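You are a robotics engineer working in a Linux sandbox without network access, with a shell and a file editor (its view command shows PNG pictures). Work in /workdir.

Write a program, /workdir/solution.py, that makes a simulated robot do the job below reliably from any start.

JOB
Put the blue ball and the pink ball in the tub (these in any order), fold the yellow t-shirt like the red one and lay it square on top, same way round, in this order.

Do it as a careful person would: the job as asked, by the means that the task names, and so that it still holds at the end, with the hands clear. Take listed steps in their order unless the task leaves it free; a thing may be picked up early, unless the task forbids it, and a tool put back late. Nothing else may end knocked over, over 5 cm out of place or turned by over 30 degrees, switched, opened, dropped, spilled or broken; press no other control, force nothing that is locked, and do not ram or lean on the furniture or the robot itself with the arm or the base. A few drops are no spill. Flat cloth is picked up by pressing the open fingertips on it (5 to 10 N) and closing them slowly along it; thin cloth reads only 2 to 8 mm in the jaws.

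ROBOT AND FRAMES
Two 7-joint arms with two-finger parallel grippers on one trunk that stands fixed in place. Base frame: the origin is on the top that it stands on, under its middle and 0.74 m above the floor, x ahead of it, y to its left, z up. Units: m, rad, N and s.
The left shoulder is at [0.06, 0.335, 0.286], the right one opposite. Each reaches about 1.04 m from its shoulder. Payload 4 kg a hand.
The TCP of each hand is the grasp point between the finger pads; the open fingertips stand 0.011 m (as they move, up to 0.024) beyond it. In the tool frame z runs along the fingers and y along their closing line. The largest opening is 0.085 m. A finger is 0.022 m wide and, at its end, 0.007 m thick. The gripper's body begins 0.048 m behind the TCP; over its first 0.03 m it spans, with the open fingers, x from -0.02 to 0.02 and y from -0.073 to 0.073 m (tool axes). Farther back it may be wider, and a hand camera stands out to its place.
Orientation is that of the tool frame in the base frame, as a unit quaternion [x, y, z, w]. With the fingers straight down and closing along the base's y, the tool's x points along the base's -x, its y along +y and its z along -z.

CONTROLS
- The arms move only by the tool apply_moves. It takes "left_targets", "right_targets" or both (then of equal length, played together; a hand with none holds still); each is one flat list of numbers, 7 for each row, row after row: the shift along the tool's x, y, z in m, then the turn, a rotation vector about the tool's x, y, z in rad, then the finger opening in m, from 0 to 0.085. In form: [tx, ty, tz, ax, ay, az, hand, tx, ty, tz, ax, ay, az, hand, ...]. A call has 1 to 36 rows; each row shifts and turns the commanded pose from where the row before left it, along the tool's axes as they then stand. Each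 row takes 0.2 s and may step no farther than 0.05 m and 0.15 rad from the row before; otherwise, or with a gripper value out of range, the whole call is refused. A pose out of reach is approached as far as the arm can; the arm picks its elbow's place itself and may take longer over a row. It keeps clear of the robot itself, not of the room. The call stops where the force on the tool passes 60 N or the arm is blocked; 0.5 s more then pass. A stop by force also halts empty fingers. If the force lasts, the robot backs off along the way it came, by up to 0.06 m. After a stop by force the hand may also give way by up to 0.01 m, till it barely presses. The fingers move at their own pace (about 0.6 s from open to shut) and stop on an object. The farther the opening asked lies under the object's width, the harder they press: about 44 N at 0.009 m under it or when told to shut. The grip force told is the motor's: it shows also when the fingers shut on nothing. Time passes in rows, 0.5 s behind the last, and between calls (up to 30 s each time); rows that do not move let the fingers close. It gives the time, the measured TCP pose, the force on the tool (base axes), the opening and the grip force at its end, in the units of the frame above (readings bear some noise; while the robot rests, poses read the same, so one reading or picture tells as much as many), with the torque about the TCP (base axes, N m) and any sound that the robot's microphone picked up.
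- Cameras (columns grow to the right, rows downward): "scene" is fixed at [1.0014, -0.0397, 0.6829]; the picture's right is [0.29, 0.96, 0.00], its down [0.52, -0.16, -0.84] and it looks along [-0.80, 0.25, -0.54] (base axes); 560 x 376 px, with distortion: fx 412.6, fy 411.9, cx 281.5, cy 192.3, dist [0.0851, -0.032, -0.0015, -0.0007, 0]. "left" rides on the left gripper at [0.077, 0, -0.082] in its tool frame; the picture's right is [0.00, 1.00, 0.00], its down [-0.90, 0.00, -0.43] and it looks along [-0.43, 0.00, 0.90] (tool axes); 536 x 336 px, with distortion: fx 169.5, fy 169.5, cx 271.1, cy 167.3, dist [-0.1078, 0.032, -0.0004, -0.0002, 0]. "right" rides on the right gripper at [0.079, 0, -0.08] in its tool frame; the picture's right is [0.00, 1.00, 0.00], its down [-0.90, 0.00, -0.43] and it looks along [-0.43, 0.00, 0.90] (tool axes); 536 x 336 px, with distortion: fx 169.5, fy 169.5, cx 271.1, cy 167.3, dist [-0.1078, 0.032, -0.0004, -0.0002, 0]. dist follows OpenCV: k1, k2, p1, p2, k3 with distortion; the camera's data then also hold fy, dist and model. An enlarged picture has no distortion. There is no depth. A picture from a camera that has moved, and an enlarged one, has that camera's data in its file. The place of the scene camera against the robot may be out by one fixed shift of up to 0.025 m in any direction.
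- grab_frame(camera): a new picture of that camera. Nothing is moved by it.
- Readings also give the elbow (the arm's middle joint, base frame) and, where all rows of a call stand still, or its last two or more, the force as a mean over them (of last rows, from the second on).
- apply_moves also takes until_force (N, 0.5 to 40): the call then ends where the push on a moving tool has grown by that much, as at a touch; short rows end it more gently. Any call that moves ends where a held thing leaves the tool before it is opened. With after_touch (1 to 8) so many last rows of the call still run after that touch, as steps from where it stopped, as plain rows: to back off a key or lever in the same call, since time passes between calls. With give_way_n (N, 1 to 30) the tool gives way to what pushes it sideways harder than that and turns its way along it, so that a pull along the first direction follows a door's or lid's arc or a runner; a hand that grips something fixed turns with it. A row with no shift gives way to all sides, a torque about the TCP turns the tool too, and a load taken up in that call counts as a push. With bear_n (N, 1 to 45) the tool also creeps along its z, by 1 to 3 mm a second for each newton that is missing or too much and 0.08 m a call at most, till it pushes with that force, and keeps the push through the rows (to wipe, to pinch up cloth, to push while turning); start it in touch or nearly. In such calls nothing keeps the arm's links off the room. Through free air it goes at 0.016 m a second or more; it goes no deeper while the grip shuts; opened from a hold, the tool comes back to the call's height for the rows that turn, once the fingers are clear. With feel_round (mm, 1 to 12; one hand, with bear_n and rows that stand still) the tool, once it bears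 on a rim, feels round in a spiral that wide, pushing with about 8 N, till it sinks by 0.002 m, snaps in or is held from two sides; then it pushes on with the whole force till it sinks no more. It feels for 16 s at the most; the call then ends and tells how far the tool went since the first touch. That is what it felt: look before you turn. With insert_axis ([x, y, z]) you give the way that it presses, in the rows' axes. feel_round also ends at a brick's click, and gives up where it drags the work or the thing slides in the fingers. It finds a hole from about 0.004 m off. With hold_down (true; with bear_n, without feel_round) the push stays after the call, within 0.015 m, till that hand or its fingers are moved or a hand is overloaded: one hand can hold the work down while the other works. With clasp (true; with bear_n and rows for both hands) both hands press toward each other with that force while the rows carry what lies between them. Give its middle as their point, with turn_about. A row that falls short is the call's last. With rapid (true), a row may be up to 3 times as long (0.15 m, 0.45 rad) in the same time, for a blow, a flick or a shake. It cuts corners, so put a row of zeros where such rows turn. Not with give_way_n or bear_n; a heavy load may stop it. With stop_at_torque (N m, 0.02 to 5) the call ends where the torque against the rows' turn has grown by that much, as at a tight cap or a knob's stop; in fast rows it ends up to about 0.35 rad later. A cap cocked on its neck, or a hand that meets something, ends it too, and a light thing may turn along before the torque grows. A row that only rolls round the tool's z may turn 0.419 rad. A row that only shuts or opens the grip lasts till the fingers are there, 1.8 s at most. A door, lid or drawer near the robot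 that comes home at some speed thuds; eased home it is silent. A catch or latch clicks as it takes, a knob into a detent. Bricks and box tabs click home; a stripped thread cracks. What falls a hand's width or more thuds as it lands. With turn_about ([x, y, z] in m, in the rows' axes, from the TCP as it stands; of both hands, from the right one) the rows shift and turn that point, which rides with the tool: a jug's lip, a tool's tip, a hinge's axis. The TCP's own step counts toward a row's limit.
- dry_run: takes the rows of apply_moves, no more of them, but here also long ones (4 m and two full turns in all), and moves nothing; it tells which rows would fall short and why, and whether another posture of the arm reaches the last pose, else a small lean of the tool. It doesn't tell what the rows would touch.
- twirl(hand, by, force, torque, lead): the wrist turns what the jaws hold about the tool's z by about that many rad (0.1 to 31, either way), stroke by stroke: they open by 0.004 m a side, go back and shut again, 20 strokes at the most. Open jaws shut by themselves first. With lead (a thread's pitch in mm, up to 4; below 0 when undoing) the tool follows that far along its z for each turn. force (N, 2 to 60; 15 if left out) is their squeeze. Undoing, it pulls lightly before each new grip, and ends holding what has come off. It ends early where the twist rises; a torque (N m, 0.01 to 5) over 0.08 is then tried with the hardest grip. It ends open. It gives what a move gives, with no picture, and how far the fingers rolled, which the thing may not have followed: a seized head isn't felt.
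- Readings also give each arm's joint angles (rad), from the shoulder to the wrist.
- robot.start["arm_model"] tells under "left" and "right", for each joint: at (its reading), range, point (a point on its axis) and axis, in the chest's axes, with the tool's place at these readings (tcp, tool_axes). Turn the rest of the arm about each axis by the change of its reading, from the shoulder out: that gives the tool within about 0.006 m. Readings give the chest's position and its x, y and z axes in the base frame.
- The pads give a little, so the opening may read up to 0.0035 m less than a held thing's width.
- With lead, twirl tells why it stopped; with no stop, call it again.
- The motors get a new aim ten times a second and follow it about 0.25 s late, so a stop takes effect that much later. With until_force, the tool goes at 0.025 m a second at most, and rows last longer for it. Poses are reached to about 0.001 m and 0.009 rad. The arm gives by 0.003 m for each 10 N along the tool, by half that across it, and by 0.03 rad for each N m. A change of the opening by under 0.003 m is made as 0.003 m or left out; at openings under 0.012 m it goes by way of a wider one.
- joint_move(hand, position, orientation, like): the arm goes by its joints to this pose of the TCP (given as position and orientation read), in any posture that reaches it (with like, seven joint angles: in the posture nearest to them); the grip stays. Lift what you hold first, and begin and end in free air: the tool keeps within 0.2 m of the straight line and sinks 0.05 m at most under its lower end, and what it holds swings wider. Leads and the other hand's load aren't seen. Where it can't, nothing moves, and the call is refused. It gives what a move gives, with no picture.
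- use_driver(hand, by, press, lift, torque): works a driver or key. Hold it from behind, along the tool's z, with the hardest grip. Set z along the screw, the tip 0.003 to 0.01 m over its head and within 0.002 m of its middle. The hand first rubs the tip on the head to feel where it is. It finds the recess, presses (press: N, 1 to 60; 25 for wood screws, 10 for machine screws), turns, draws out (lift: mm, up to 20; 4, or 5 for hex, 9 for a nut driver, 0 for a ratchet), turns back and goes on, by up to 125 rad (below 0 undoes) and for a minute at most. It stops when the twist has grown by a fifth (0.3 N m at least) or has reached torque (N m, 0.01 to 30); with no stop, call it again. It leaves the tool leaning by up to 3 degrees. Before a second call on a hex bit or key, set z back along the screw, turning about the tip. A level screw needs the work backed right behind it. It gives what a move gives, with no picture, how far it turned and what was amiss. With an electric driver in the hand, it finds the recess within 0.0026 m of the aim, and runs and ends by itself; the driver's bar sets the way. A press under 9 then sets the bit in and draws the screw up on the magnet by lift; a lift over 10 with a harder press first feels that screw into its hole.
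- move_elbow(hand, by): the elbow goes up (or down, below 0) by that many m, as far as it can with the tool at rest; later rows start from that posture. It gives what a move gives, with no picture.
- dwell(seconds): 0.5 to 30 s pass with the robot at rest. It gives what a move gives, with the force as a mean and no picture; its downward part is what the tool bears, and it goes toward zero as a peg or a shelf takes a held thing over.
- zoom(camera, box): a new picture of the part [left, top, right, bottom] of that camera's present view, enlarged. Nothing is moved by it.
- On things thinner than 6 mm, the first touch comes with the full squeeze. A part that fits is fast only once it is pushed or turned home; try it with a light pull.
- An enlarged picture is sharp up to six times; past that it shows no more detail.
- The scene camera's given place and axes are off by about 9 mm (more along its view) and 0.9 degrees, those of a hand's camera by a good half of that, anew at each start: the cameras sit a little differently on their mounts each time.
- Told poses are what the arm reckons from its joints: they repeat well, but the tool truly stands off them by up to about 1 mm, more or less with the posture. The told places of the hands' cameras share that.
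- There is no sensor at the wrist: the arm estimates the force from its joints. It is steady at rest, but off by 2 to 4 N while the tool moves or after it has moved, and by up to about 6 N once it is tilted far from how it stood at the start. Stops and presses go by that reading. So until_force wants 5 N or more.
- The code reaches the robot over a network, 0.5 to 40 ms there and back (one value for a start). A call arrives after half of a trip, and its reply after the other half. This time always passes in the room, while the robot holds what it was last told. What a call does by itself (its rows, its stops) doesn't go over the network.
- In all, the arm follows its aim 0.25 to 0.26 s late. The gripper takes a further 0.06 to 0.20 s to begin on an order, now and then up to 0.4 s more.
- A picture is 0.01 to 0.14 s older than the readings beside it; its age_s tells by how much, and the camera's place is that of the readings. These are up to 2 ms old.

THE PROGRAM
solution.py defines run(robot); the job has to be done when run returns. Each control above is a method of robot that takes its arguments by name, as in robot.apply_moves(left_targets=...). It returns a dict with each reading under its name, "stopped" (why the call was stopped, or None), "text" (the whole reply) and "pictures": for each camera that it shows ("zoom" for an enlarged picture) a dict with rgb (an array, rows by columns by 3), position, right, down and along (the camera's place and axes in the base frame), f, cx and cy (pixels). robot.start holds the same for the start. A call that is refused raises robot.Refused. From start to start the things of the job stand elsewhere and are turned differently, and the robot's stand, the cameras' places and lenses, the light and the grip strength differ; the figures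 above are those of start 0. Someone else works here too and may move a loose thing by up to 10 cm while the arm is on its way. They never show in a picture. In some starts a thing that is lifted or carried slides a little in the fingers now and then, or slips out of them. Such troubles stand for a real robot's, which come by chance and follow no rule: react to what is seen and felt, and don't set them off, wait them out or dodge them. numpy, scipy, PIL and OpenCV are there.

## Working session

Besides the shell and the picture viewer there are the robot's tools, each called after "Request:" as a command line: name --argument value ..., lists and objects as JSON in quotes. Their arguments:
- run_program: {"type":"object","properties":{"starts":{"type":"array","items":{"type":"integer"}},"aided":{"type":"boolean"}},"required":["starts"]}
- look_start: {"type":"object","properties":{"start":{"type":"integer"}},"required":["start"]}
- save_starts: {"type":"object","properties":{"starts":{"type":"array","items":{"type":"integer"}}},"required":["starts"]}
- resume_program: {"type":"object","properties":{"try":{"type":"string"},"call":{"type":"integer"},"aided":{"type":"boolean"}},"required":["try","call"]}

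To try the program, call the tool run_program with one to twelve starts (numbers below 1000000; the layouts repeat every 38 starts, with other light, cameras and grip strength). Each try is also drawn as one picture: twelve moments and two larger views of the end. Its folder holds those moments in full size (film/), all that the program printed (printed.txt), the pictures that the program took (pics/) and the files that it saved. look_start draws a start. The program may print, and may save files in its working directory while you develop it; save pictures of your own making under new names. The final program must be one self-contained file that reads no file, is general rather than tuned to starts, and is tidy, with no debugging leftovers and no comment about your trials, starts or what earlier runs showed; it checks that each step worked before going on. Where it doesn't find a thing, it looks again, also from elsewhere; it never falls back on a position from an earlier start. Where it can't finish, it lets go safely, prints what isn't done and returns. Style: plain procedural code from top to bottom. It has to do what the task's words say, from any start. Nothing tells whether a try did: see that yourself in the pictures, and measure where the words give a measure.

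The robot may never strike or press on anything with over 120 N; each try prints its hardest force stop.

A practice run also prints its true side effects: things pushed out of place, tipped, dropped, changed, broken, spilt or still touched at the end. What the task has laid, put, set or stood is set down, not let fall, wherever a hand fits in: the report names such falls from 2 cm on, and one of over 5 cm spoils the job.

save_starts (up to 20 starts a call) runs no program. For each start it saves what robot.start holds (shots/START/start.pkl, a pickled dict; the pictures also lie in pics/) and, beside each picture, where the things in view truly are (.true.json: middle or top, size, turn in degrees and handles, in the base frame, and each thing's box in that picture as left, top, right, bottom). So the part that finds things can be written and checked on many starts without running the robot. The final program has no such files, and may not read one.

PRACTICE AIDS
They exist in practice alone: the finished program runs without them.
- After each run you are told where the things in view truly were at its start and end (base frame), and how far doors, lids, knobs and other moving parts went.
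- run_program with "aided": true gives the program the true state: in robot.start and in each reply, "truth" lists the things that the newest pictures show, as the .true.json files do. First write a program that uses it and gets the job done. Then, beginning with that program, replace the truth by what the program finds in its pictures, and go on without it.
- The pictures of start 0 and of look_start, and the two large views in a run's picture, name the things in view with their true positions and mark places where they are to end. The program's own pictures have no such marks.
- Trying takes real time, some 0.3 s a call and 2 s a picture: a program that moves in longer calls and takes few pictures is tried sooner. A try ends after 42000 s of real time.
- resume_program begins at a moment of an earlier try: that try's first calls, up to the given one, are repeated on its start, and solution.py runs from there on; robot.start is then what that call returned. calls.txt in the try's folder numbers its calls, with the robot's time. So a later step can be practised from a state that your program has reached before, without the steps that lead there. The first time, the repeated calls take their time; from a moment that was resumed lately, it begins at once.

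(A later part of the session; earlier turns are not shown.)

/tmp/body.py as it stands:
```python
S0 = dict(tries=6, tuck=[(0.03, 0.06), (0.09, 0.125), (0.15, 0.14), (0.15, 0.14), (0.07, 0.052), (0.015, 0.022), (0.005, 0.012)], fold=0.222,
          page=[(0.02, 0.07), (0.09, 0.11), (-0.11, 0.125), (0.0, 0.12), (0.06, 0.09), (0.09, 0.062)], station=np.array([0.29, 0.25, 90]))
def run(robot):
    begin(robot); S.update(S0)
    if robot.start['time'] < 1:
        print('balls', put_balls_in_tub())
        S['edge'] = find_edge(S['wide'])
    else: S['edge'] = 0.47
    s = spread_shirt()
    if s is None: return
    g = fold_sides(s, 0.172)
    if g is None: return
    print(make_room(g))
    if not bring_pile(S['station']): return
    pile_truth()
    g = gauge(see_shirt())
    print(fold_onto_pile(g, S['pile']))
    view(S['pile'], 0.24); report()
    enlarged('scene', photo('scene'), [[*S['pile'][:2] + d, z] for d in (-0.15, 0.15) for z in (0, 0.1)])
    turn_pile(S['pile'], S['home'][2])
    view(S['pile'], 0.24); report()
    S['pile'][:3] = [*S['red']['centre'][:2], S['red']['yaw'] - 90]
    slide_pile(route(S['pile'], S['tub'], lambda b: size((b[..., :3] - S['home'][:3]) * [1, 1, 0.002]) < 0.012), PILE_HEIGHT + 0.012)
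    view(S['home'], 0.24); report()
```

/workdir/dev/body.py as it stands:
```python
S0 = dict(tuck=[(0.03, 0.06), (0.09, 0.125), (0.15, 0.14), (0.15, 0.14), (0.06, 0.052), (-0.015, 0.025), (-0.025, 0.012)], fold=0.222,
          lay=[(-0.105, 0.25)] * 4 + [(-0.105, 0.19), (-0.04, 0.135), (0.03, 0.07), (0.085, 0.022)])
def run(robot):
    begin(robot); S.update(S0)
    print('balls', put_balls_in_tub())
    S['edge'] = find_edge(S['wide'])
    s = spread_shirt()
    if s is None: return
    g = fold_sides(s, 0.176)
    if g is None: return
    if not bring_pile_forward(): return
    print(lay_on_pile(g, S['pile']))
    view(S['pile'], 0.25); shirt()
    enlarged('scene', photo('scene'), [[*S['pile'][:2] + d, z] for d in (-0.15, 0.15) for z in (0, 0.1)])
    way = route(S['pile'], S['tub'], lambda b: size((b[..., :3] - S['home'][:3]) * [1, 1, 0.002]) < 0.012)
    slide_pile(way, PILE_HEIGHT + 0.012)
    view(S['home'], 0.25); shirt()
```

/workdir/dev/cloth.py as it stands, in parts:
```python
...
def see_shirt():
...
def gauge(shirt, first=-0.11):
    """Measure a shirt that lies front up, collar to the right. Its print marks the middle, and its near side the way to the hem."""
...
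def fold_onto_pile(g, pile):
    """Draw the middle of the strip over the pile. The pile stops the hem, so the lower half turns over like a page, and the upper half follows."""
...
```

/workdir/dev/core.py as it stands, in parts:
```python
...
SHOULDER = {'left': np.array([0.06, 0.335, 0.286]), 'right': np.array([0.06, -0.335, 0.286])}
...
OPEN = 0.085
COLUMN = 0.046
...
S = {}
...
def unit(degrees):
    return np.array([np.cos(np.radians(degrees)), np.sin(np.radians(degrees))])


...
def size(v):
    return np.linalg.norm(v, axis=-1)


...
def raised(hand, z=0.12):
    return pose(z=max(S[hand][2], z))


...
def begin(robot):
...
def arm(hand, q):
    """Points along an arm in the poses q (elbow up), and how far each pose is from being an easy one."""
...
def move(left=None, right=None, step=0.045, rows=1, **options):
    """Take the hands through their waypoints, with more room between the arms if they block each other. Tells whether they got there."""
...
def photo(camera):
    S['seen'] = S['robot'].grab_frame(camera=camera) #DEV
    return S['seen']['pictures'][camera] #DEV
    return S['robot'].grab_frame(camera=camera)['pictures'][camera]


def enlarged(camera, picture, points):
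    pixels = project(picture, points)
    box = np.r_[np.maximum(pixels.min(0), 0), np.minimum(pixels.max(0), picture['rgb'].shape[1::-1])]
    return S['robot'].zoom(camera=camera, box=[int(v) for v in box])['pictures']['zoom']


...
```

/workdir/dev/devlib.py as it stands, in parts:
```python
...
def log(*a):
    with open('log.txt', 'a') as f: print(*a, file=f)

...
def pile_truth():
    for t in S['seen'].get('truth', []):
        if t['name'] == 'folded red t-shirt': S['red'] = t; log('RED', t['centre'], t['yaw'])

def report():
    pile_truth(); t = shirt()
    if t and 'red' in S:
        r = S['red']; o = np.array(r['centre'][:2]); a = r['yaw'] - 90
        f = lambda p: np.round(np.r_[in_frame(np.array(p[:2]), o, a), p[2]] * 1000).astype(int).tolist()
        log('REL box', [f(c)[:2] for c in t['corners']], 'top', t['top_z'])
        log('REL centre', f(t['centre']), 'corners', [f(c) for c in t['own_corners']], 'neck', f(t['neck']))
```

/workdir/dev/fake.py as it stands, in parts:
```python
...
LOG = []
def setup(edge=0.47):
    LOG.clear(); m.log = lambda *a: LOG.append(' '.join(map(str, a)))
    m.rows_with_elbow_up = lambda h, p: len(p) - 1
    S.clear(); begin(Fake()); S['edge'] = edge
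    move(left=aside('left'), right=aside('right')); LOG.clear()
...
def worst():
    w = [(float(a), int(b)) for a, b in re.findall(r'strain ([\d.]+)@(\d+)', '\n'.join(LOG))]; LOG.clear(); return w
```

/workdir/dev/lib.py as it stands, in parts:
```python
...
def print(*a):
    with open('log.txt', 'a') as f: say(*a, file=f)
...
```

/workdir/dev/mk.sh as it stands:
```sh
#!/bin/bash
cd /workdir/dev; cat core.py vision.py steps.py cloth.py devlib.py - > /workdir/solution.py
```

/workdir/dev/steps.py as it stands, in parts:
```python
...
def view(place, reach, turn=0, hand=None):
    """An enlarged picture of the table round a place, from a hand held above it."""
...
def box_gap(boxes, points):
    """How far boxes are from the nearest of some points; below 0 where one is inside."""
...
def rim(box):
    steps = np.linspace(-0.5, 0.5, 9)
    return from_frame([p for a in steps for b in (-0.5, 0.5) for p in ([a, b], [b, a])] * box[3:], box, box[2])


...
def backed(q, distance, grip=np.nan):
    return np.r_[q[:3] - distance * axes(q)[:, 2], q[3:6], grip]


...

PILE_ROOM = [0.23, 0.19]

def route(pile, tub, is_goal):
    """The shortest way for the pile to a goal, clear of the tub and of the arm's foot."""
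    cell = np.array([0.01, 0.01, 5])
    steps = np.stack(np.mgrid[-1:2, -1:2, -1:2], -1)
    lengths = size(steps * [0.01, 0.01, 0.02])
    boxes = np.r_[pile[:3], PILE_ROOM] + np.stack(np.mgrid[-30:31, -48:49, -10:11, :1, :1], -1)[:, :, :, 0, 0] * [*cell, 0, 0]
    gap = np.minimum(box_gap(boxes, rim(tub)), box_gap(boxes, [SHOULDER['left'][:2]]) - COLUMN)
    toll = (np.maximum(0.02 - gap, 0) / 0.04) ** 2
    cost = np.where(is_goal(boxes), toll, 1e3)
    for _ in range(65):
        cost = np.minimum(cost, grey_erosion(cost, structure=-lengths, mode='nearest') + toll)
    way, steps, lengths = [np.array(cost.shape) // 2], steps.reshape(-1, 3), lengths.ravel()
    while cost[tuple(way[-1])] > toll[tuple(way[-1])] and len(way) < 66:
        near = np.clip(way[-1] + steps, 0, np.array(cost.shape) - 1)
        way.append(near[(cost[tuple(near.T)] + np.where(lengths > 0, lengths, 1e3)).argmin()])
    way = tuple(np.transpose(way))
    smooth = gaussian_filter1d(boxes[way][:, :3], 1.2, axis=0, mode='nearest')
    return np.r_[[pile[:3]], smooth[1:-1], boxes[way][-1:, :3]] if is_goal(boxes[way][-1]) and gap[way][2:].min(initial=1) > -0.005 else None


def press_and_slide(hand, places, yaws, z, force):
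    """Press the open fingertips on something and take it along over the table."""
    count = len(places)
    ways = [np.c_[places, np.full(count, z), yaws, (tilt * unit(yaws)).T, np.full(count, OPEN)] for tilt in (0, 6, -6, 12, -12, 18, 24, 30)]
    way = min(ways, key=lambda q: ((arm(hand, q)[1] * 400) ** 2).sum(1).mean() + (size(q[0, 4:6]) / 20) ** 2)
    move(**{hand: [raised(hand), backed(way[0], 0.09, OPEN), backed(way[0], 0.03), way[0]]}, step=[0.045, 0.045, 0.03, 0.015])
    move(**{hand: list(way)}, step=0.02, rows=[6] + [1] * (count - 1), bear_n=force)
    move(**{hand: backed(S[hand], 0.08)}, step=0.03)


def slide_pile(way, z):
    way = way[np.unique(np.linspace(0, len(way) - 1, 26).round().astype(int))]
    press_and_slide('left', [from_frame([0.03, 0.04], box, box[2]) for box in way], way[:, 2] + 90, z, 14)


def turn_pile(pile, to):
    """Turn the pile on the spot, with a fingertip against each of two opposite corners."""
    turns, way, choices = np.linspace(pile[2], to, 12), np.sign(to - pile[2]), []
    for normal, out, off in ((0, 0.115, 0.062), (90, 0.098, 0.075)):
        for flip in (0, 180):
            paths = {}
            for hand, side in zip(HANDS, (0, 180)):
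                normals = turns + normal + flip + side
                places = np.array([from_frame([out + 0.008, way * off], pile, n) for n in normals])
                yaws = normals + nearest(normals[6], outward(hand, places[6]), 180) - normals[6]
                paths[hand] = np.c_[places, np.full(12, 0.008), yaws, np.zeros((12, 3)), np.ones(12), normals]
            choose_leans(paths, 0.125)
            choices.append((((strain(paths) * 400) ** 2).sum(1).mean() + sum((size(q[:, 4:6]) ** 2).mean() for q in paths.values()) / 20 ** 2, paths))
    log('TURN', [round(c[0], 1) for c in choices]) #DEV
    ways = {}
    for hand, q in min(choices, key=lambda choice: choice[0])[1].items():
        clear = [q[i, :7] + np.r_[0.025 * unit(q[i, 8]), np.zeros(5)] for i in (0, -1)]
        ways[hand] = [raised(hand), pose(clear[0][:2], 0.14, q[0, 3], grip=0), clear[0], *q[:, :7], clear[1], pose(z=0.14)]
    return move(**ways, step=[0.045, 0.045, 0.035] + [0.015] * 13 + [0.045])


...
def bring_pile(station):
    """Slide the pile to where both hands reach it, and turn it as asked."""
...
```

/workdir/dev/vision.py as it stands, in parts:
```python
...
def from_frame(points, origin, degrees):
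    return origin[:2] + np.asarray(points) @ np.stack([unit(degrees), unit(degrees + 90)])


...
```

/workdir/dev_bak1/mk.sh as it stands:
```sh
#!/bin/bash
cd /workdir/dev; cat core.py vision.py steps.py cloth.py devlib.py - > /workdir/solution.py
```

View /workdir/runs/033_start25/film.png

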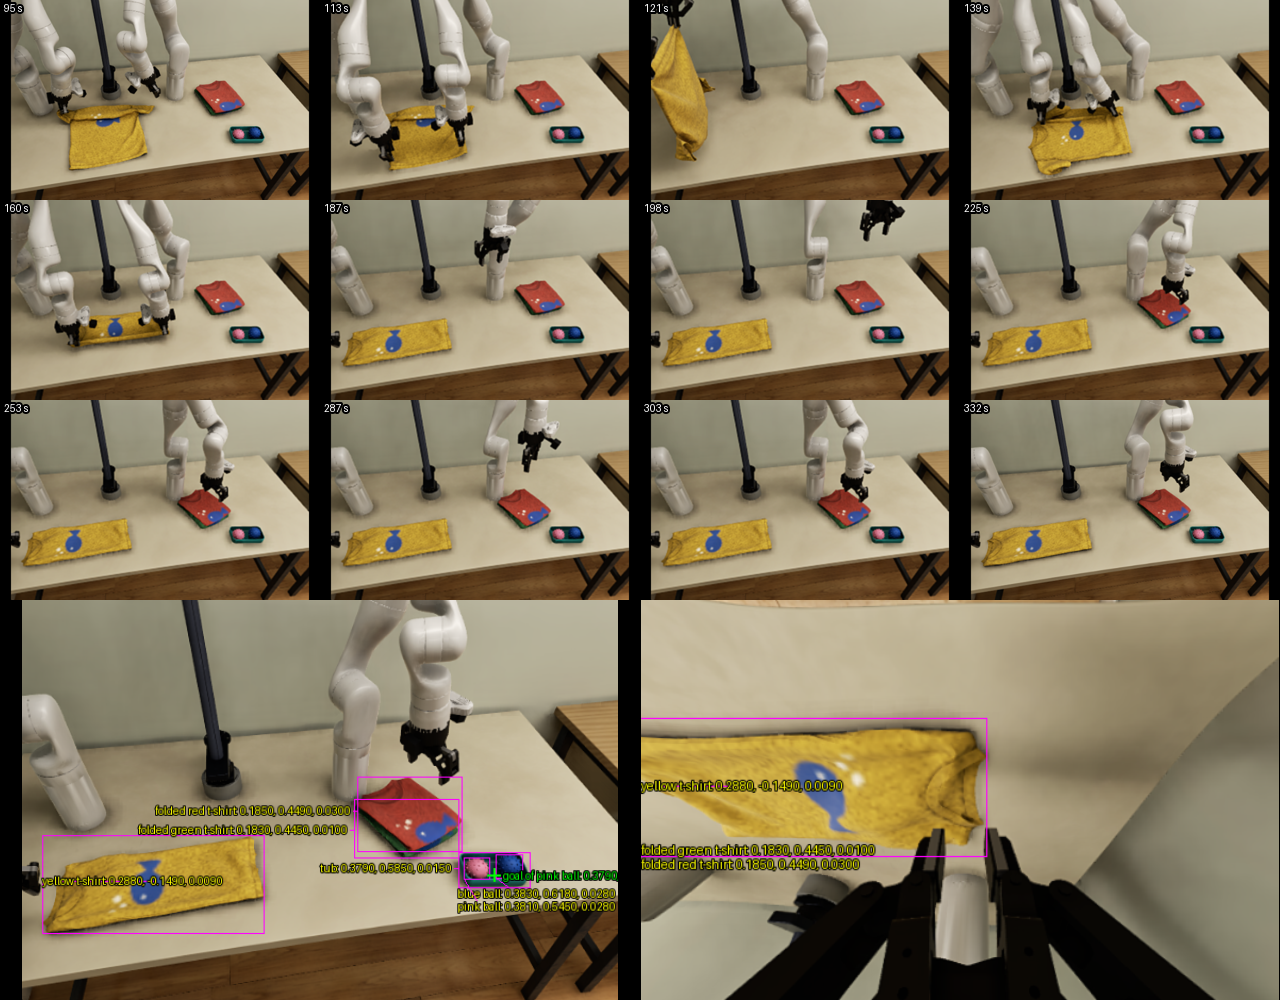

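View /workdir/view/a.png

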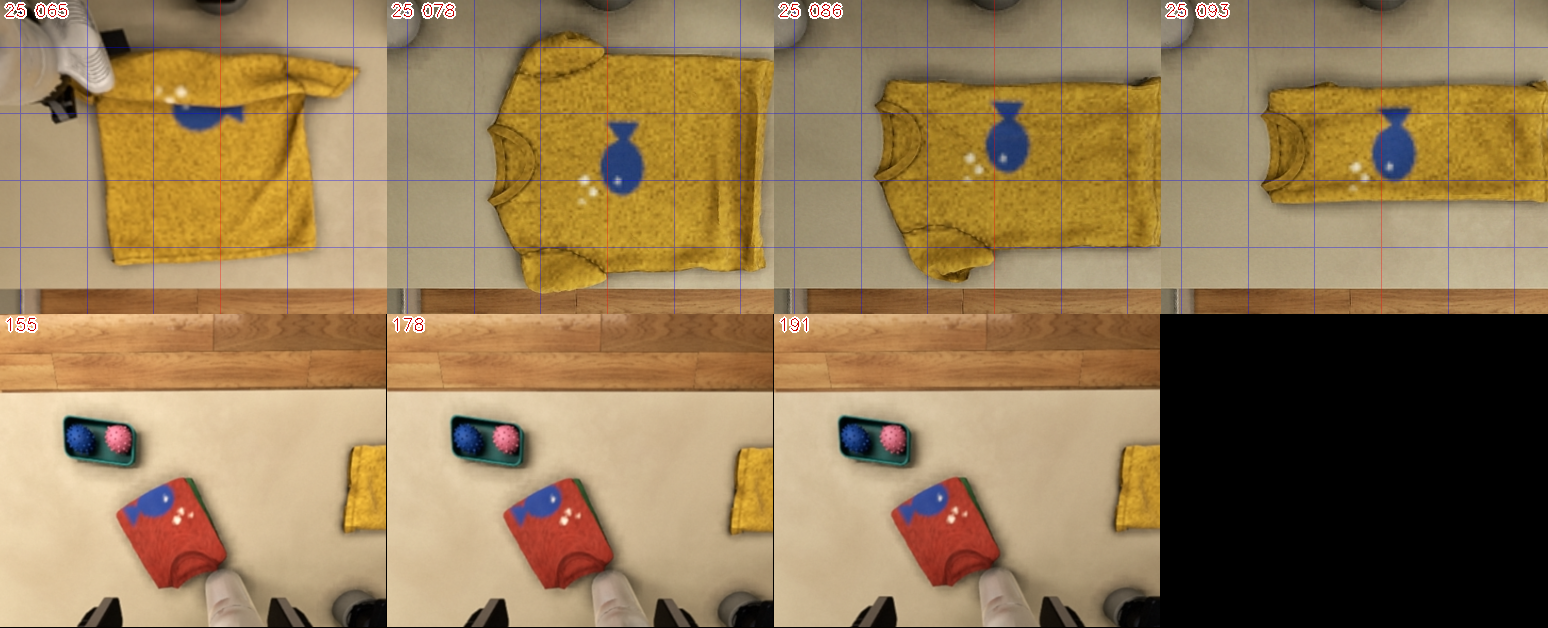

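```bash
cd /workdir/dev && grep -n -A22 'PILE \[ 0.131' /workdir/runs/033_start25/log.txt | cut -c1-420; cat /workdir/runs/033_start25/calls.txt | sed -n 60,100p | cut -c1-150; grep -n -B2 -A8 'PILE' /workdir/runs/030_start25/log.txt | cut -c1-250 | head -60
```

```text
77:PILE [ 0.131  0.547 12.339  0.207  0.175]
78-   ELBOW left 0.17 0.17 -> [0.17 0.13] 1.4 s
79-[t=202.1 n=19 real 5s strain 0.000@0] 
80-     L [0.152, 0.592, 0.037] yaw 102 lean [-0.0, 0.0] err [-1.0, 1.0, 3.0] w=0.0851 F=[-0.3, -0.2, 0.0] q7=79 elb [-0.11, 0.04, -0.02]
81-[t=206.3 n=36 real 6s strain 0.045@0] stopped in row 19 (left hand): the force on the tool passed its limit at 60 N (the readings are from after the stop); the commanded pose is now the measured one
82-     L [0.3, 0.306, 0.037] yaw 117 lean [-0.0, 0.0] err [-97.0, 196.0, -15.0] w=0.0858 F=[-0.4, -0.5, 3.4] q7=115 elb [-0.09, 0.19, -0.01]
83-    ['stops so far: 1, the hardest at 60 N', 'stopped in row 19 (left hand): the force on the tool passed its limit at 60 N (the readings are from after the stop); the commanded pose is now the measured one']
84-   SHORT
85-[t=207.4 n=3 real 2s strain 0.041@0] 
86-     L [0.204, 0.502, 0.102] yaw 117 lean [-1.0, -0.0] err [-0.0, 1.0, -0.0] w=0.0851 F=[0.2, -1.7, -1.4] q7=89 elb [-0.04, 0.05, -0.01]
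87-    ['stops so far: 1, the hardest at 60 N']
88-[t=212.5 n=22 real 8s strain 0.005@0] 
89-     L [0.227, 0.4, 0.366] yaw 0 lean [8.0, 0.0] err [2.0, 1.0, -1.0] w=0.0851 F=[-0.2, -0.4, -1.7] q7=-51 elb [0.08, -0.09, -0.01]
90-    ['stops so far: 1, the hardest at 60 N']
91-PILE [ 0.19   0.445 26.565  0.206  0.172]
92-   ELBOW left 0.13 0.24 -> [0.07 0.11] 1.8 s
93-[t=221.2 n=25 real 13s strain 0.065@0] 
94-     L [0.199, 0.494, 0.037] yaw 117 lean [-5.0, 11.0] err [6.0, -6.0, 39.0] w=0.0851 F=[-1.2, -0.6, 0.0] q7=167 elb [-0.12, 0.21, -0.09]
95-    ['left hand out of reach, approached as far as the arm can: row 23 (row 23: joint 4 at its end (1 is at the shoulder); short by 0.011 m and 0.0 rad)', 'stops so far: 1, the hardest at 60 N']
96-   SHORT
97-   ELBOW left 0.16 0.17 -> [0.16 0.17] 0.8 s
98-[t=226.1 n=3 real 7s strain 0.065@0] 
99-     L [0.199, 0.494, 0.037] yaw 117 lean [-5.0, 11.0] err [6.0, -6.0, 39.0] w=0.0851 F=[-0.1, -0.8, -0.8] q7=153 elb [-0.11, 0.11, -0.02]
60 139.0 s apply_moves
61 143.9 s apply_moves
62 145.9 s apply_moves
63 150.1 s apply_moves
64 150.1 s grab_frame
65 150.1 s zoom
66 155.5 s apply_moves
67 160.1 s apply_moves
68 161.9 s apply_moves
69 166.2 s apply_moves
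70 166.2 s grab_frame
71 166.2 s zoom
72 177.1 s apply_moves
73 180.2 s apply_moves
74 182.8 s apply_moves
75 187.3 s apply_moves
76 189.2 s move_elbow
77 190.3 s apply_moves
78 191.9 s move_elbow
79 193.2 s apply_moves
80 194.7 s move_elbow
81 196.2 s apply_moves
82 196.2 s grab_frame
83 196.2 s zoom
84 197.6 s move_elbow
85 202.1 s apply_moves
86 206.3 s apply_moves
87 207.4 s apply_moves
88 212.5 s apply_moves
89 212.5 s grab_frame
90 212.5 s zoom
91 214.3 s move_elbow
92 221.2 s apply_moves
93 222.7 s move_elbow
94 224.6 s move_elbow
95 225.4 s move_elbow
96 226.1 s apply_moves
97 227.0 s move_elbow
98 227.8 s move_elbow
99 228.7 s move_elbow
100 229.5 s apply_moves
76-[t=174.8 n=7 real 3s strain 0.000@0] 
77-     L [0.18, 0.528, 0.366] yaw 20 lean [7.0, 3.0] err [-3.0, 1.0, -1.0] w=0.0851 F=[0.4, -1.8, -0.6] q7=-28 elb [-0.09, 0.06, -0.01]
78:PILE [ 0.131  0.547 12.265  0.208  0.175]
79-[t=179.7 n=19 real 4s strain 0.000@0] 
80-     L [0.152, 0.592, 0.037] yaw 102 lean [3.0, -12.0] err [-4.0, -1.0, -2.0] w=0.0851 F=[0.3, -0.6, 0.0] q7=-15 elb [0.11, -0.02, -0.02]
81-[t=185.8 n=28 real 10s strain 0.034@0] 
82-     L [0.308, 0.414, 0.037] yaw 107 lean [4.0, -11.0] err [-2.0, -2.0, -11.0] w=0.0861 F=[-4.5, 0.0, 5.9] q7=17 elb [0.05, -0.05, -0.02]
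83-[t=186.9 n=3 real 1s strain 0.000@0] 
84-     L [0.301, 0.428, 0.104] yaw 108 lean [3.0, -12.0] err [-0.0, 1.0, -1.0] w=0.0851 F=[-0.2, -0.4, -1.4] q7=38 elb [0.04, -0.05, -0.01]
85-   ELBOW left 0.07 0.14 -> [0.03 0.07] 1.6 s
86-[t=192.6 n=18 real 4s strain 0.002@9] 
87-     L [0.232, 0.395, 0.366] yaw 20 lean [7.0, 3.0] err [-1.0, 0.0, -1.0] w=0.0851 F=[-0.6, -1.2, -0.9] q7=12 elb [-0.02, 0.06, -0.0]
88:PILE [ 0.266  0.402 15.068  0.209  0.176]
89-RED [0.265, 0.404, 0.031] 104.0
90-[t=198.3 n=20 real 23s strain 0.002@9] 
91-     L [0.313, -0.035, 0.005] yaw -1 lean [-25.0, 1.0] err [1.0, -2.0, 3.0] w=0.0066 F=[-1.9, -2.4, 12.5] q7=45 elb [0.05, 0.06, -0.01]
92-     R [0.174, -0.031, 0.002] yaw -16 lean [10.0, -3.0] err [0.0, 2.0, 3.0] w=0.0056 F=[-1.4, 3.3, 13.3] q7=-123 elb [0.0, -0.0, 0.0]
93-[t=204.7 n=28 real 139s strain 0.000@36] 
94-     L [0.247, 0.472, 0.31] yaw 105 lean [-15.0, -11.0] err [-1.0, 0.0, -1.0] w=0.0038 F=[1.1, -2.3, -0.8] q7=65 elb [0.0, -0.01, -0.0]
95-     R [0.284, 0.333, 0.31] yaw 90 lean [7.0, 17.0] err [-0.0, 1.0, -3.0] w=0.0035 F=[0.2, 0.7, 1.8] q7=11 elb [0.04, -0.01, -0.0]
96-[t=210.6 n=22 real 89s strain 0.000@24] 
```

```bash
cd /workdir/dev && python3 - <<'E'
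import pickle
T=pickle.load(open('T.pkl','rb')); print(type(T), len(T)); k=list(T)[0] if isinstance(T,dict) else 0; print(T[k])
E
cat edges.py; ls /workdir/shots | tr '\n' ' '
```

```text
<class 'dict'> 38
{'blue ball': {'name': 'blue ball', 'centre': [0.358, 0.517, 0.024], 'size': [0.051, 0.051, 0.048], 'yaw': 163.0, 'tilt': 0, 'foot_top_z': [0.0, 0.048], 'box': [284, 89, 311, 116]}, 'pink ball': {'name': 'pink ball', 'centre': [0.341, 0.338, 0.024], 'size': [0.051, 0.051, 0.048], 'yaw': 61.0, 'tilt': 0, 'foot_top_z': [0.0, 0.048], 'box': [191, 78, 220, 107]}, 'yellow t-shirt': {'name': 'yellow t-shirt', 'centre': [0.253, -0.112, 0.029], 'corners': [[0.364, -0.07, 0.004], [0.238, 0.024, 0.002], [0.138, -0.104, 0.01], [0.242, -0.212, 0.031]], 'top_z': 0.097, 'own_corners': [[0.327, -0.099, 0.002], [0.299, -0.085, 0.001], [0.194, -0.132, 0.001], [0.349, -0.065, 0.002]], 'lies_open': 0.23, 'neck': [0.314, -0.146, 0.036], 'box': [-409, -250, 40, 104]}, 'tub': {'name': 'tub', 'centre': [0.361, 0.664, 0.015], 'size': [0.135, 0.074, 0.03], 'yaw': 86.0, 'tilt': 0, 'foot_top_z': [0.0, 0.03], 'box': [331, 83, 405, 129]}, 'folded red t-shirt': {'name': 'folded red t-shirt', 'centre': [0.133, 0.515, 0.031], 'size': [0.189, 0.229, 0.021], 'yaw': 104.0, 'tilt': 0, 'foot_top_z': [0.021, 0.042], 'box': [247, -50, 372, 43]}, 'folded green t-shirt': {'name': 'folded green t-shirt', 'centre': [0.123, 0.502, 0.01], 'size': [0.189, 0.229, 0.021], 'yaw': 101.0, 'tilt': 0, 'foot_top_z': [-0.002, 0.022], 'box': [241, -48, 269, 39]}}
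import sys; sys.path.insert(0,'/workdir/dev')
from top import *
out=[]
for i in range(38):
    d=pickle.load(open(f'shots/{i}/start.pkl','rb'))
    B=(0.25,0.6,-0.1,0.15,0.002)
    im=topview(d['pictures']['right'],*B).astype(float)
    s=(im[...,2]-im[...,0])/(im.sum(2)+30)
    yel=(im[...,0]/(im[...,1]+1)<0.45)&(im[...,2]/(im[...,1]+1)<1.3)
    s=cv2.GaussianBlur(s,(0,0),1); g=np.gradient(s,axis=0)
    g[cv2.dilate(yel.astype(np.uint8),np.ones((9,9)))>0]=0
    e=np.median(g,axis=1).argmax()*0.002+0.25
    out.append(round(float(e),3))
print(list(enumerate(out))); print(sorted(out))
0 1 10 11 12 13 14 15 16 17 18 19 2 20 21 22 23 24 25 26 27 28 29 3 30 31 32 33 34 35 36 37 4 5 6 7 8 9 
```

```bash
cd /workdir/dev && python3 - <<'E'
import pickle, numpy as np
T=pickle.load(open('T.pkl','rb'))
E={k:0.47 for k in range(38)}
for k in (0,23,24,26,27,30,37): E[k]=0.415
for k in (5,7,21): E[k]=0.37
for k in (2,10): E[k]=0.32
for k in range(38):
    t=T[k]; f=lambda n: (t[n]['centre'][:2], t[n].get('yaw')) if n in t else None
    print(k,E[k],'red',f('folded red t-shirt'),'green',f('folded green t-shirt'),'tub',f('tub'),'Y',t['yellow t-shirt']['centre'][:2] if 'yellow t-shirt' in t else None,[n for n in t if n not in ('blue ball','pink ball','tub','folded red t-shirt','folded green t-shirt','yellow t-shirt')])
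E
```

```text
0 0.415 red ([0.133, 0.515], 104.0) green ([0.123, 0.502], 101.0) tub ([0.361, 0.664], 86.0) Y [0.253, -0.112] []
1 0.47 red ([0.082, 0.63], 117.0) green ([0.075, 0.625], 115.0) tub ([0.317, 0.729], 67.0) Y [0.231, -0.059] []
2 0.32 red ([0.043, 0.52], 91.0) green ([0.033, 0.517], 88.0) tub ([0.24, 0.667], 100.0) Y [0.182, -0.089] []
3 0.47 red ([0.087, 0.664], 81.0) green ([0.077, 0.668], 79.0) tub ([0.353, 0.754], 86.0) Y [0.245, -0.002] []
4 0.47 red ([0.133, 0.681], 82.0) green ([0.123, 0.685], 79.0) tub ([0.373, 0.715], 96.0) Y [0.199, -0.041] []
5 0.37 red ([0.106, 0.551], 99.0) green ([0.094, 0.54], 96.0) tub ([0.24, 0.755], 72.0) Y [0.151, -0.091] []
6 0.47 red ([0.226, 0.658], 88.0) green ([0.216, 0.656], 86.0) tub ([0.418, 0.65], -97.0) Y [0.257, -0.053] []
7 0.37 red ([0.082, 0.579], 68.0) green ([0.073, 0.575], 66.0) tub ([0.286, 0.567], 95.0) Y [0.189, -0.156] []
8 0.47 red ([0.196, 0.532], 83.0) green ([0.186, 0.536], 80.0) tub ([0.332, 0.747], 85.0) Y [0.295, -0.08] []
9 0.47 red ([0.127, 0.591], 119.0) green ([0.12, 0.587], 116.0) tub ([0.356, 0.698], 58.0) Y [0.208, -0.072] []
10 0.32 red ([0.021, 0.564], 124.0) green ([0.016, 0.559], 122.0) tub ([0.23, 0.675], 95.0) Y [0.119, -0.13] []
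11 0.47 red ([0.12, 0.671], 81.0) green ([0.11, 0.674], 78.0) tub ([0.346, 0.729], 76.0) Y [0.206, 0.005] []
12 0.47 red ([0.094, 0.6], 109.0) green ([0.085, 0.59], 107.0) tub ([0.343, 0.723], 81.0) Y [0.224, -0.027] []
13 0.47 red ([0.177, 0.603], 93.0) green ([0.166, 0.598], 90.0) tub ([0.397, 0.686], 92.0) Y [0.296, -0.073] []
14 0.47 red ([0.086, 0.592], 106.0) green None tub ([0.317, 0.704], 126.0) Y [0.305, -0.08] []
15 0.47 red ([0.143, 0.567], 107.0) green ([0.134, 0.556], 104.0) tub ([0.348, 0.61], 92.0) Y [0.228, -0.164] []
16 0.47 red ([0.123, 0.549], 109.0) green None tub ([0.337, 0.588], 108.0) Y [0.206, -0.125] []
17 0.47 red ([0.126, 0.553], 82.0) green ([0.116, 0.557], 79.0) tub ([0.326, 0.725], 90.0) Y [0.289, -0.041] []
18 0.47 red ([0.155, 0.568], 96.0) green ([0.143, 0.559], 94.0) tub ([0.38, 0.706], 94.0) Y [0.3, -0.023] []
19 0.47 red None green None tub ([0.54, -0.77], -20.0) Y [0.097, -0.163] []
20 0.47 red ([0.076, 0.555], 107.0) green ([0.066, 0.544], 104.0) tub ([0.325, 0.623], 96.0) Y [0.286, -0.15] []
21 0.37 red ([0.074, 0.553], 100.0) green ([0.063, 0.541], 97.0) tub ([0.284, 0.705], -119.0) Y [0.205, -0.092] []
22 0.47 red ([0.085, 0.548], 117.0) green ([0.078, 0.543], 114.0) tub ([0.316, 0.609], 116.0) Y [0.253, -0.193] []
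23 0.415 red ([0.102, 0.537], 92.0) green ([0.092, 0.532], 90.0) tub ([0.335, 0.566], 72.0) Y [0.223, -0.103] []
24 0.415 red ([0.105, 0.691], 87.0) green ([0.095, 0.691], 84.0) tub ([0.336, 0.77], 93.0) Y [0.21, 0.036] []
25 0.47 red ([0.127, 0.548], 101.0) green ([0.116, 0.536], 99.0) tub ([0.38, 0.583], 82.0) Y [0.276, -0.096] []
26 0.415 red ([0.05, 0.583], 68.0) green ([0.04, 0.579], 66.0) tub ([0.322, 0.696], 98.0) Y [0.274, -0.092] []
27 0.415 red ([0.157, 0.592], 81.0) green ([0.147, 0.595], 79.0) tub ([0.359, 0.64], -84.0) Y [0.29, -0.06] []
28 0.47 red ([0.151, 0.557], 113.0) green ([0.143, 0.55], 110.0) tub ([0.372, 0.572], 118.0) Y [0.214, -0.135] []
29 0.47 red ([0.165, 0.556], 73.0) green ([0.156, 0.554], 70.0) tub ([0.403, 0.54], 92.0) Y [0.223, -0.101] []
30 0.415 red ([0.111, 0.51], 80.0) green ([0.101, 0.512], 78.0) tub ([0.301, 0.6], 91.0) Y [0.201, -0.112] []
31 0.47 red ([0.143, 0.557], 82.0) green ([0.133, 0.56], 80.0) tub ([0.37, 0.592], 120.0) Y [0.266, -0.171] []
32 0.47 red ([0.151, 0.563], 110.0) green ([0.143, 0.554], 108.0) tub ([0.373, 0.56], 77.0) Y [0.245, -0.1] []
33 0.47 red ([0.086, 0.595], 70.0) green ([0.077, 0.592], 68.0) tub ([0.396, 0.702], 91.0) Y [0.211, -0.06] []
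34 0.47 red ([0.106, 0.572], 80.0) green None tub ([0.351, 0.727], 65.0) Y [0.258, -0.116] []
35 0.47 red ([0.091, 0.538], 59.0) green None tub ([0.364, 0.718], 110.0) Y [0.299, -0.091] []
36 0.47 red ([0.181, 0.587], 112.0) green ([0.173, 0.579], 109.0) tub ([0.406, 0.586], 84.0) Y [0.278, -0.216] []
37 0.415 red ([0.044, 0.51], 92.0) green ([0.034, 0.506], 89.0) tub ([0.237, 0.48], 96.0) Y [0.259, -0.233] []
```

```bash
cd /workdir/dev && python3 - <<'E'
s=open('steps.py').read()
a=s.index('def press_and_slide'); b=s.index('def turn_pile')
s=s[:a]+'''def slide_pile(way, z):
    """Press the open fingertips on the pile and take it along its route."""
    way, options = way[np.unique(np.linspace(0, len(way) - 1, 26).round().astype(int))], []
    for turn in (0, 20, 40, 60):
        places, yaws = [from_frame(0.05 * unit(turn), box, box[2]) for box in way], way[:, 2] + turn
        options += [np.c_[places, z + 0 * yaws, yaws, (tilt * unit(yaws)).T, OPEN + 0 * yaws] for tilt in range(-20, 21, 5)]
    q = min(options, key=lambda q: (arm('left', q)[1].max() * 400) ** 2 + (size(q[0, 4:6]) / 20) ** 2)
    log('SLIDE', np.round(way[[0, -1]], 3).tolist(), round(q[0, 3] - way[0, 2]), np.round(q[0, 4:6]), arm('left', q)[1].max().round(3)) #DEV
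    move(left=[raised('left'), backed(q[0], 0.09, OPEN), backed(q[0], 0.03), q[0]], step=[0.045, 0.045, 0.03, 0.015])
    move(left=list(q), step=0.02, rows=[6] + [1] * (len(q) - 1), bear_n=14)
    move(left=backed(S['left'], 0.08), step=0.03)


'''+s[b:]
s=s.replace("PILE_ROOM = [0.23, 0.19]","PILE_ROOM = [0.23, 0.19]")
s=s.replace("""box_gap(boxes, [SHOULDER['left'][:2]]) - COLUMN)
    toll = (np.maximum(0.02 - gap, 0) / 0.04) ** 2""","""box_gap(boxes, [SHOULDER['left'][:2]]) - COLUMN - 0.012)
    toll = (np.maximum(0.025 - gap, 0) / 0.04) ** 2""")
open('steps.py','w').write(s)
E
./mk.sh < /tmp/body.py; cat > /tmp/r.py <<'E'
import sys,time; sys.path.insert(0,'/workdir/dev')
from fake import *
T=pickle.load(open('/workdir/dev/T.pkl','rb'))
for k in range(38):
    if k==19: continue
    t=T[k]; r=t['folded red t-shirt']; pile=np.array([*r['centre'][:2],r['yaw']-90,.21,.175]); tub=np.array([*t['tub']['centre'][:2],t['tub']['yaw'],.135,.074])
    setup(); st=np.array([0.29,0.25])
    w=route(pile,tub,lambda b:size(b[...,:2]-st)<0.008)
    if w is None: print(k,'none'); continue
    B=np.c_[w,np.tile([0.23,0.19],(len(w),1))]
    gc=(box_gap(B,[SHOULDER['left'][:2]])-0.046).min(); gt=box_gap(B,rim(tub)).min()
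    LOG.clear(); slide_pile(w,0.037)
    print(k,len(w),'gap col %.3f tub %.3f'%(gc,gt),'hd',np.round([w[:,2].min(),w[:,2].max()]),[l for l in LOG if l.startswith('SLIDE')][0][6:],worst())
E
python3 /tmp/r.py
```

```text
0 34 gap col 0.016 tub 0.027 hd [10. 24.] [[0.133, 0.515, 14.0], [0.293, 0.255, 24.0]] 20 [-4. -3.] 0.0 [(0.0, 0), (0.0, 0), (0.0, 0), (0.0, 0)]
1 39 gap col 0.039 tub 0.021 hd [27. 27.] [[0.082, 0.63, 27.0], [0.292, 0.25, 27.0]] 0 [-4. -2.] 0.0 [(0.0, 0), (0.0, 0), (0.0, 0), (0.0, 0)]
2 41 gap col 0.035 tub 0.023 hd [-34.   1.] [[0.043, 0.52, 1.0], [0.293, 0.25, -34.0]] 60 [-5. -9.] 0.0 [(0.0, 0), (0.0, 0), (0.0, 0), (0.0, 0)]
3 42 gap col 0.040 tub 0.053 hd [-9. -9.] [[0.087, 0.664, -9.0], [0.287, 0.254, -9.0]] 20 [0. 0.] 0.0 [(0.0, 0), (0.0, 0), (0.0, 0), (0.0, 0)]
4 44 gap col 0.040 tub 0.041 hd [-8. -8.] [[0.133, 0.681, -8.0], [0.283, 0.251, -8.0]] 0 [ 0. -0.] 0.0 [(0.0, 0), (0.0, 8), (0.0, 8), (0.0, 0)]
5 38 gap col 0.038 tub 0.031 hd [9. 9.] [[0.106, 0.551, 9.0], [0.286, 0.251, 9.0]] 20 [-4. -2.] 0.0 [(0.0, 0), (0.0, 0), (0.0, 0), (0.0, 0)]
6 42 gap col 0.040 tub 0.020 hd [-7. -2.] [[0.226, 0.658, -2.0], [0.286, 0.248, -7.0]] 0 [ 0. -0.] 0.0 [(0.0, 0), (0.0, 0), (0.0, 0), (0.0, 0)]
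7 35 gap col 0.012 tub -0.005 hd [-72. -22.] [[0.082, 0.579, -22.0], [0.292, 0.249, -72.0]] 60 [-12.  -9.] 0.0 [(0.0, 0), (0.0, 0), (0.0, 0), (0.0, 0)]
8 29 gap col 0.040 tub 0.066 hd [-7. -7.] [[0.196, 0.532, -7.0], [0.286, 0.252, -7.0]] 0 [ 0. -0.] 0.0 [(0.0, 0), (0.0, 0), (0.0, 0)]
9 35 gap col 0.039 tub 0.041 hd [29. 29.] [[0.127, 0.591, 29.0], [0.297, 0.251, 29.0]] 0 [-4. -2.] 0.0 [(0.0, 0), (0.0, 0), (0.0, 0), (0.0, 0)]
10 50 gap col 0.035 tub 0.018 hd [-16.  34.] [[0.021, 0.564, 34.0], [0.291, 0.254, -16.0]] 60 [  1. -10.] 0.0 [(0.0, 0), (0.0, 0), (0.0, 0), (0.0, 0)]
11 43 gap col 0.040 tub 0.030 hd [-9. -9.] [[0.12, 0.671, -9.0], [0.29, 0.251, -9.0]] 20 [0. 0.] 0.0 [(0.0, 0), (0.0, 0), (0.0, 0), (0.0, 0)]
12 38 gap col 0.035 tub 0.028 hd [19. 19.] [[0.094, 0.6, 19.0], [0.284, 0.25, 19.0]] 0 [-5. -2.] 0.0 [(0.0, 0), (0.0, 0), (0.0, 0), (0.0, 0)]
13 36 gap col 0.039 tub 0.029 hd [3. 3.] [[0.177, 0.603, 3.0], [0.287, 0.253, 3.0]] 0 [-5. -0.] 0.0 [(0.0, 0), (0.0, 0), (0.0, 0), (0.0, 0)]
14 39 gap col 0.037 tub 0.031 hd [16. 21.] [[0.086, 0.592, 16.0], [0.286, 0.252, 21.0]] 0 [-5. -1.] 0.0 [(0.0, 0), (0.0, 0), (0.0, 0), (0.0, 0)]
15 37 gap col 0.039 tub 0.022 hd [-33.  17.] [[0.143, 0.567, 17.0], [0.293, 0.257, -33.0]] 40 [-5. -8.] 0.0 [(0.0, 0), (0.0, 0), (0.0, 0), (0.0, 0)]
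16 38 gap col 0.030 tub 0.016 hd [-31.  19.] [[0.123, 0.549, 19.0], [0.293, 0.249, -31.0]] 40 [-5. -9.] 0.0 [(0.0, 0), (0.0, 0), (0.0, 0), (0.0, 0)]
17 35 gap col 0.038 tub 0.045 hd [-8. -8.] [[0.126, 0.553, -8.0], [0.286, 0.253, -8.0]] 20 [-5. -1.] 0.0 [(0.0, 0), (0.0, 0), (0.0, 0), (0.0, 0)]
18 33 gap col 0.037 tub 0.036 hd [6. 6.] [[0.155, 0.568, 6.0], [0.285, 0.248, 6.0]] 0 [-5. -1.] 0.0 [(0.0, 0), (0.0, 0), (0.0, 0), (0.0, 0)]
20 38 gap col 0.039 tub 0.020 hd [-33.  17.] [[0.076, 0.555, 17.0], [0.296, 0.255, -33.0]] 40 [-5. -8.] 0.0 [(0.0, 0), (0.0, 0), (0.0, 0), (0.0, 0)]
21 40 gap col 0.035 tub 0.031 hd [-5. 10.] [[0.074, 0.553, 10.0], [0.284, 0.253, -5.0]] 60 [-2. -5.] 0.0 [(0.0, 0), (0.0, 0), (0.0, 0), (0.0, 0)]
22 41 gap col 0.027 tub 0.014 hd [-23.  27.] [[0.085, 0.548, 27.0], [0.285, 0.248, -23.0]] 40 [-4. -9.] 0.0 [(0.0, 0), (0.0, 0), (0.0, 0), (0.0, 0)]
23 36 gap col 0.027 tub 0.013 hd [-48.   2.] [[0.102, 0.537, 2.0], [0.292, 0.257, -48.0]] 60 [-5. -9.] 0.0 [(0.0, 0), (0.0, 0), (0.0, 0), (0.0, 0)]
24 45 gap col 0.039 tub 0.049 hd [-3. -3.] [[0.105, 0.691, -3.0], [0.285, 0.251, -3.0]] 0 [-5.  0.] 0.0 [(0.0, 0), (0.0, 0), (0.0, 0), (0.0, 0)]
25 35 gap col 0.037 tub 0.023 hd [-34.  11.] [[0.127, 0.548, 11.0], [0.297, 0.248, -34.0]] 60 [-3. -9.] 0.0 [(0.0, 0), (0.0, 0), (0.0, 0), (0.0, 0)]
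26 41 gap col 0.039 tub 0.070 hd [-22. -22.] [[0.05, 0.583, -22.0], [0.29, 0.253, -22.0]] 40 [-10.  -3.] 0.0 [(0.0, 0), (0.0, 0), (0.0, 0), (0.0, 0)]
27 39 gap col 0.039 tub 0.023 hd [-19.  -9.] [[0.157, 0.592, -9.0], [0.287, 0.252, -19.0]] 40 [-4. -3.] 0.0 [(0.0, 0), (0.0, 0), (0.0, 0), (0.0, 0)]
28 31 gap col 0.037 tub 0.031 hd [23. 28.] [[0.151, 0.557, 23.0], [0.291, 0.257, 28.0]] 0 [-5. -2.] 0.0 [(0.0, 0), (0.0, 0), (0.0, 0)]
29 31 gap col 0.040 tub 0.021 hd [-42. -17.] [[0.165, 0.556, -17.0], [0.295, 0.256, -42.0]] 60 [-4. -3.] 0.0 [(0.0, 0), (0.0, 0), (0.0, 0)]
30 36 gap col 0.029 tub 0.013 hd [-55. -10.] [[0.111, 0.51, -10.0], [0.291, 0.25, -55.0]] 60 [-6. -8.] 0.0 [(0.0, 0), (0.0, 0), (0.0, 0), (0.0, 0)]
31 31 gap col 0.039 tub 0.028 hd [-33.  -8.] [[0.143, 0.557, -8.0], [0.293, 0.257, -33.0]] 40 [-4. -3.] 0.0 [(0.0, 0), (0.0, 0), (0.0, 0)]
32 35 gap col 0.025 tub 0.005 hd [-30.  20.] [[0.151, 0.563, 20.0], [0.291, 0.253, -30.0]] 60 [ -2. -10.] 0.0 [(0.0, 0), (0.0, 0), (0.0, 0), (0.0, 0)]
33 37 gap col 0.036 tub 0.087 hd [-20. -20.] [[0.086, 0.595, -20.0], [0.286, 0.255, -20.0]] 60 [-4. -3.] 0.0 [(0.0, 0), (0.0, 0), (0.0, 0), (0.0, 0)]
34 37 gap col 0.038 tub 0.063 hd [-10. -10.] [[0.106, 0.572, -10.0], [0.286, 0.252, -10.0]] 20 [-5. -1.] 0.0 [(0.0, 0), (0.0, 0), (0.0, 0), (0.0, 0)]
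35 35 gap col 0.035 tub 0.137 hd [-31. -31.] [[0.091, 0.538, -31.0], [0.291, 0.248, -31.0]] 60 [-9. -5.] 0.0 [(0.0, 0), (0.0, 0), (0.0, 0), (0.0, 0)]
36 34 gap col 0.040 tub 0.031 hd [22. 22.] [[0.181, 0.587, 22.0], [0.291, 0.257, 22.0]] 0 [-5. -2.] 0.0 [(0.0, 0), (0.0, 0), (0.0, 0), (0.0, 0)]
37 none
```

```bash
cd /workdir/dev && cat > /tmp/body.py <<'E'
S0 = dict(tries=6, tuck=[(0.03, 0.06), (0.09, 0.125), (0.15, 0.14), (0.15, 0.14), (0.07, 0.052), (0.015, 0.022), (0.005, 0.012)], fold=0.222,
          page=[(0.02, 0.07), (0.09, 0.11), (-0.11, 0.125), (0.0, 0.12), (0.06, 0.09), (0.09, 0.062)], station=np.array([0.29, 0.25, 90]))
def run(robot):
    begin(robot); S.update(S0)
    S['edge'] = 0.47
    if not bring_pile(S['station']): return
    pile_truth()
    g = gauge(see_shirt())
    print(fold_onto_pile(g, S['pile']))
    view(S['pile'], 0.24); report()
    enlarged('scene', photo('scene'), [[*S['pile'][:2] + d, z] for d in (-0.15, 0.15) for z in (0, 0.1)])
E
./mk.sh < /tmp/body.py
```

```text
(no output)
```

Request:
resume_program --try "033_start25" --call 83 --aided true

```text
start 25: the program ran to its end; ended at 272 s after 35 calls; force stops 0; side effects: ld pile was pushed out of place; picture: runs/034_start25/film.png
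truly, at the start (base frame, m): blue ball middle [0.311, 0.327, 0.024], turned 6.0 degrees; tub top [0.38, 0.583, 0.004], turned 82.0 degrees; pink ball middle [0.336, 0.225, 0.024], turned -5.0 degrees; yellow t-shirt middle [0.276, -0.096, 0.029], its own corners (two of the hem, then the upper outer ends) [[0.345, -0.065, 0.002], [0.314, -0.058, 0.001], [0.224, -0.13, 0.001], [0.357, -0.026, 0.002]], the middle of its top edge [0.344, -0.114, 0.036], 22% lying open; tub middle [0.38, 0.583, 0.015], turned 82.0 degrees; folded red t-shirt middle [0.127, 0.548, 0.031], turned 101.0 degrees; folded green t-shirt middle [0.116, 0.536, 0.01], turned 99.0 degrees
truly, at the end (base frame, m): blue ball middle [0.383, 0.618, 0.028], turned 79.0 degrees; tub top [0.379, 0.585, 0.004], turned 82.0 degrees; pink ball middle [0.381, 0.545, 0.028], turned -62.0 degrees; yellow t-shirt middle [0.305, 0.253, 0.053], its own corners (two of the hem, then the upper outer ends) [[0.349, 0.177, 0.027], [0.275, 0.169, 0.023], [0.253, 0.234, 0.057], [0.315, 0.213, 0.057]], the middle of its top edge [0.309, 0.166, 0.017], 26% lying open; folded red t-shirt middle [0.296, 0.317, 0.031], turned -175.0 degrees; folded green t-shirt middle [0.287, 0.287, 0.01], turned 179.0 degrees
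True
```

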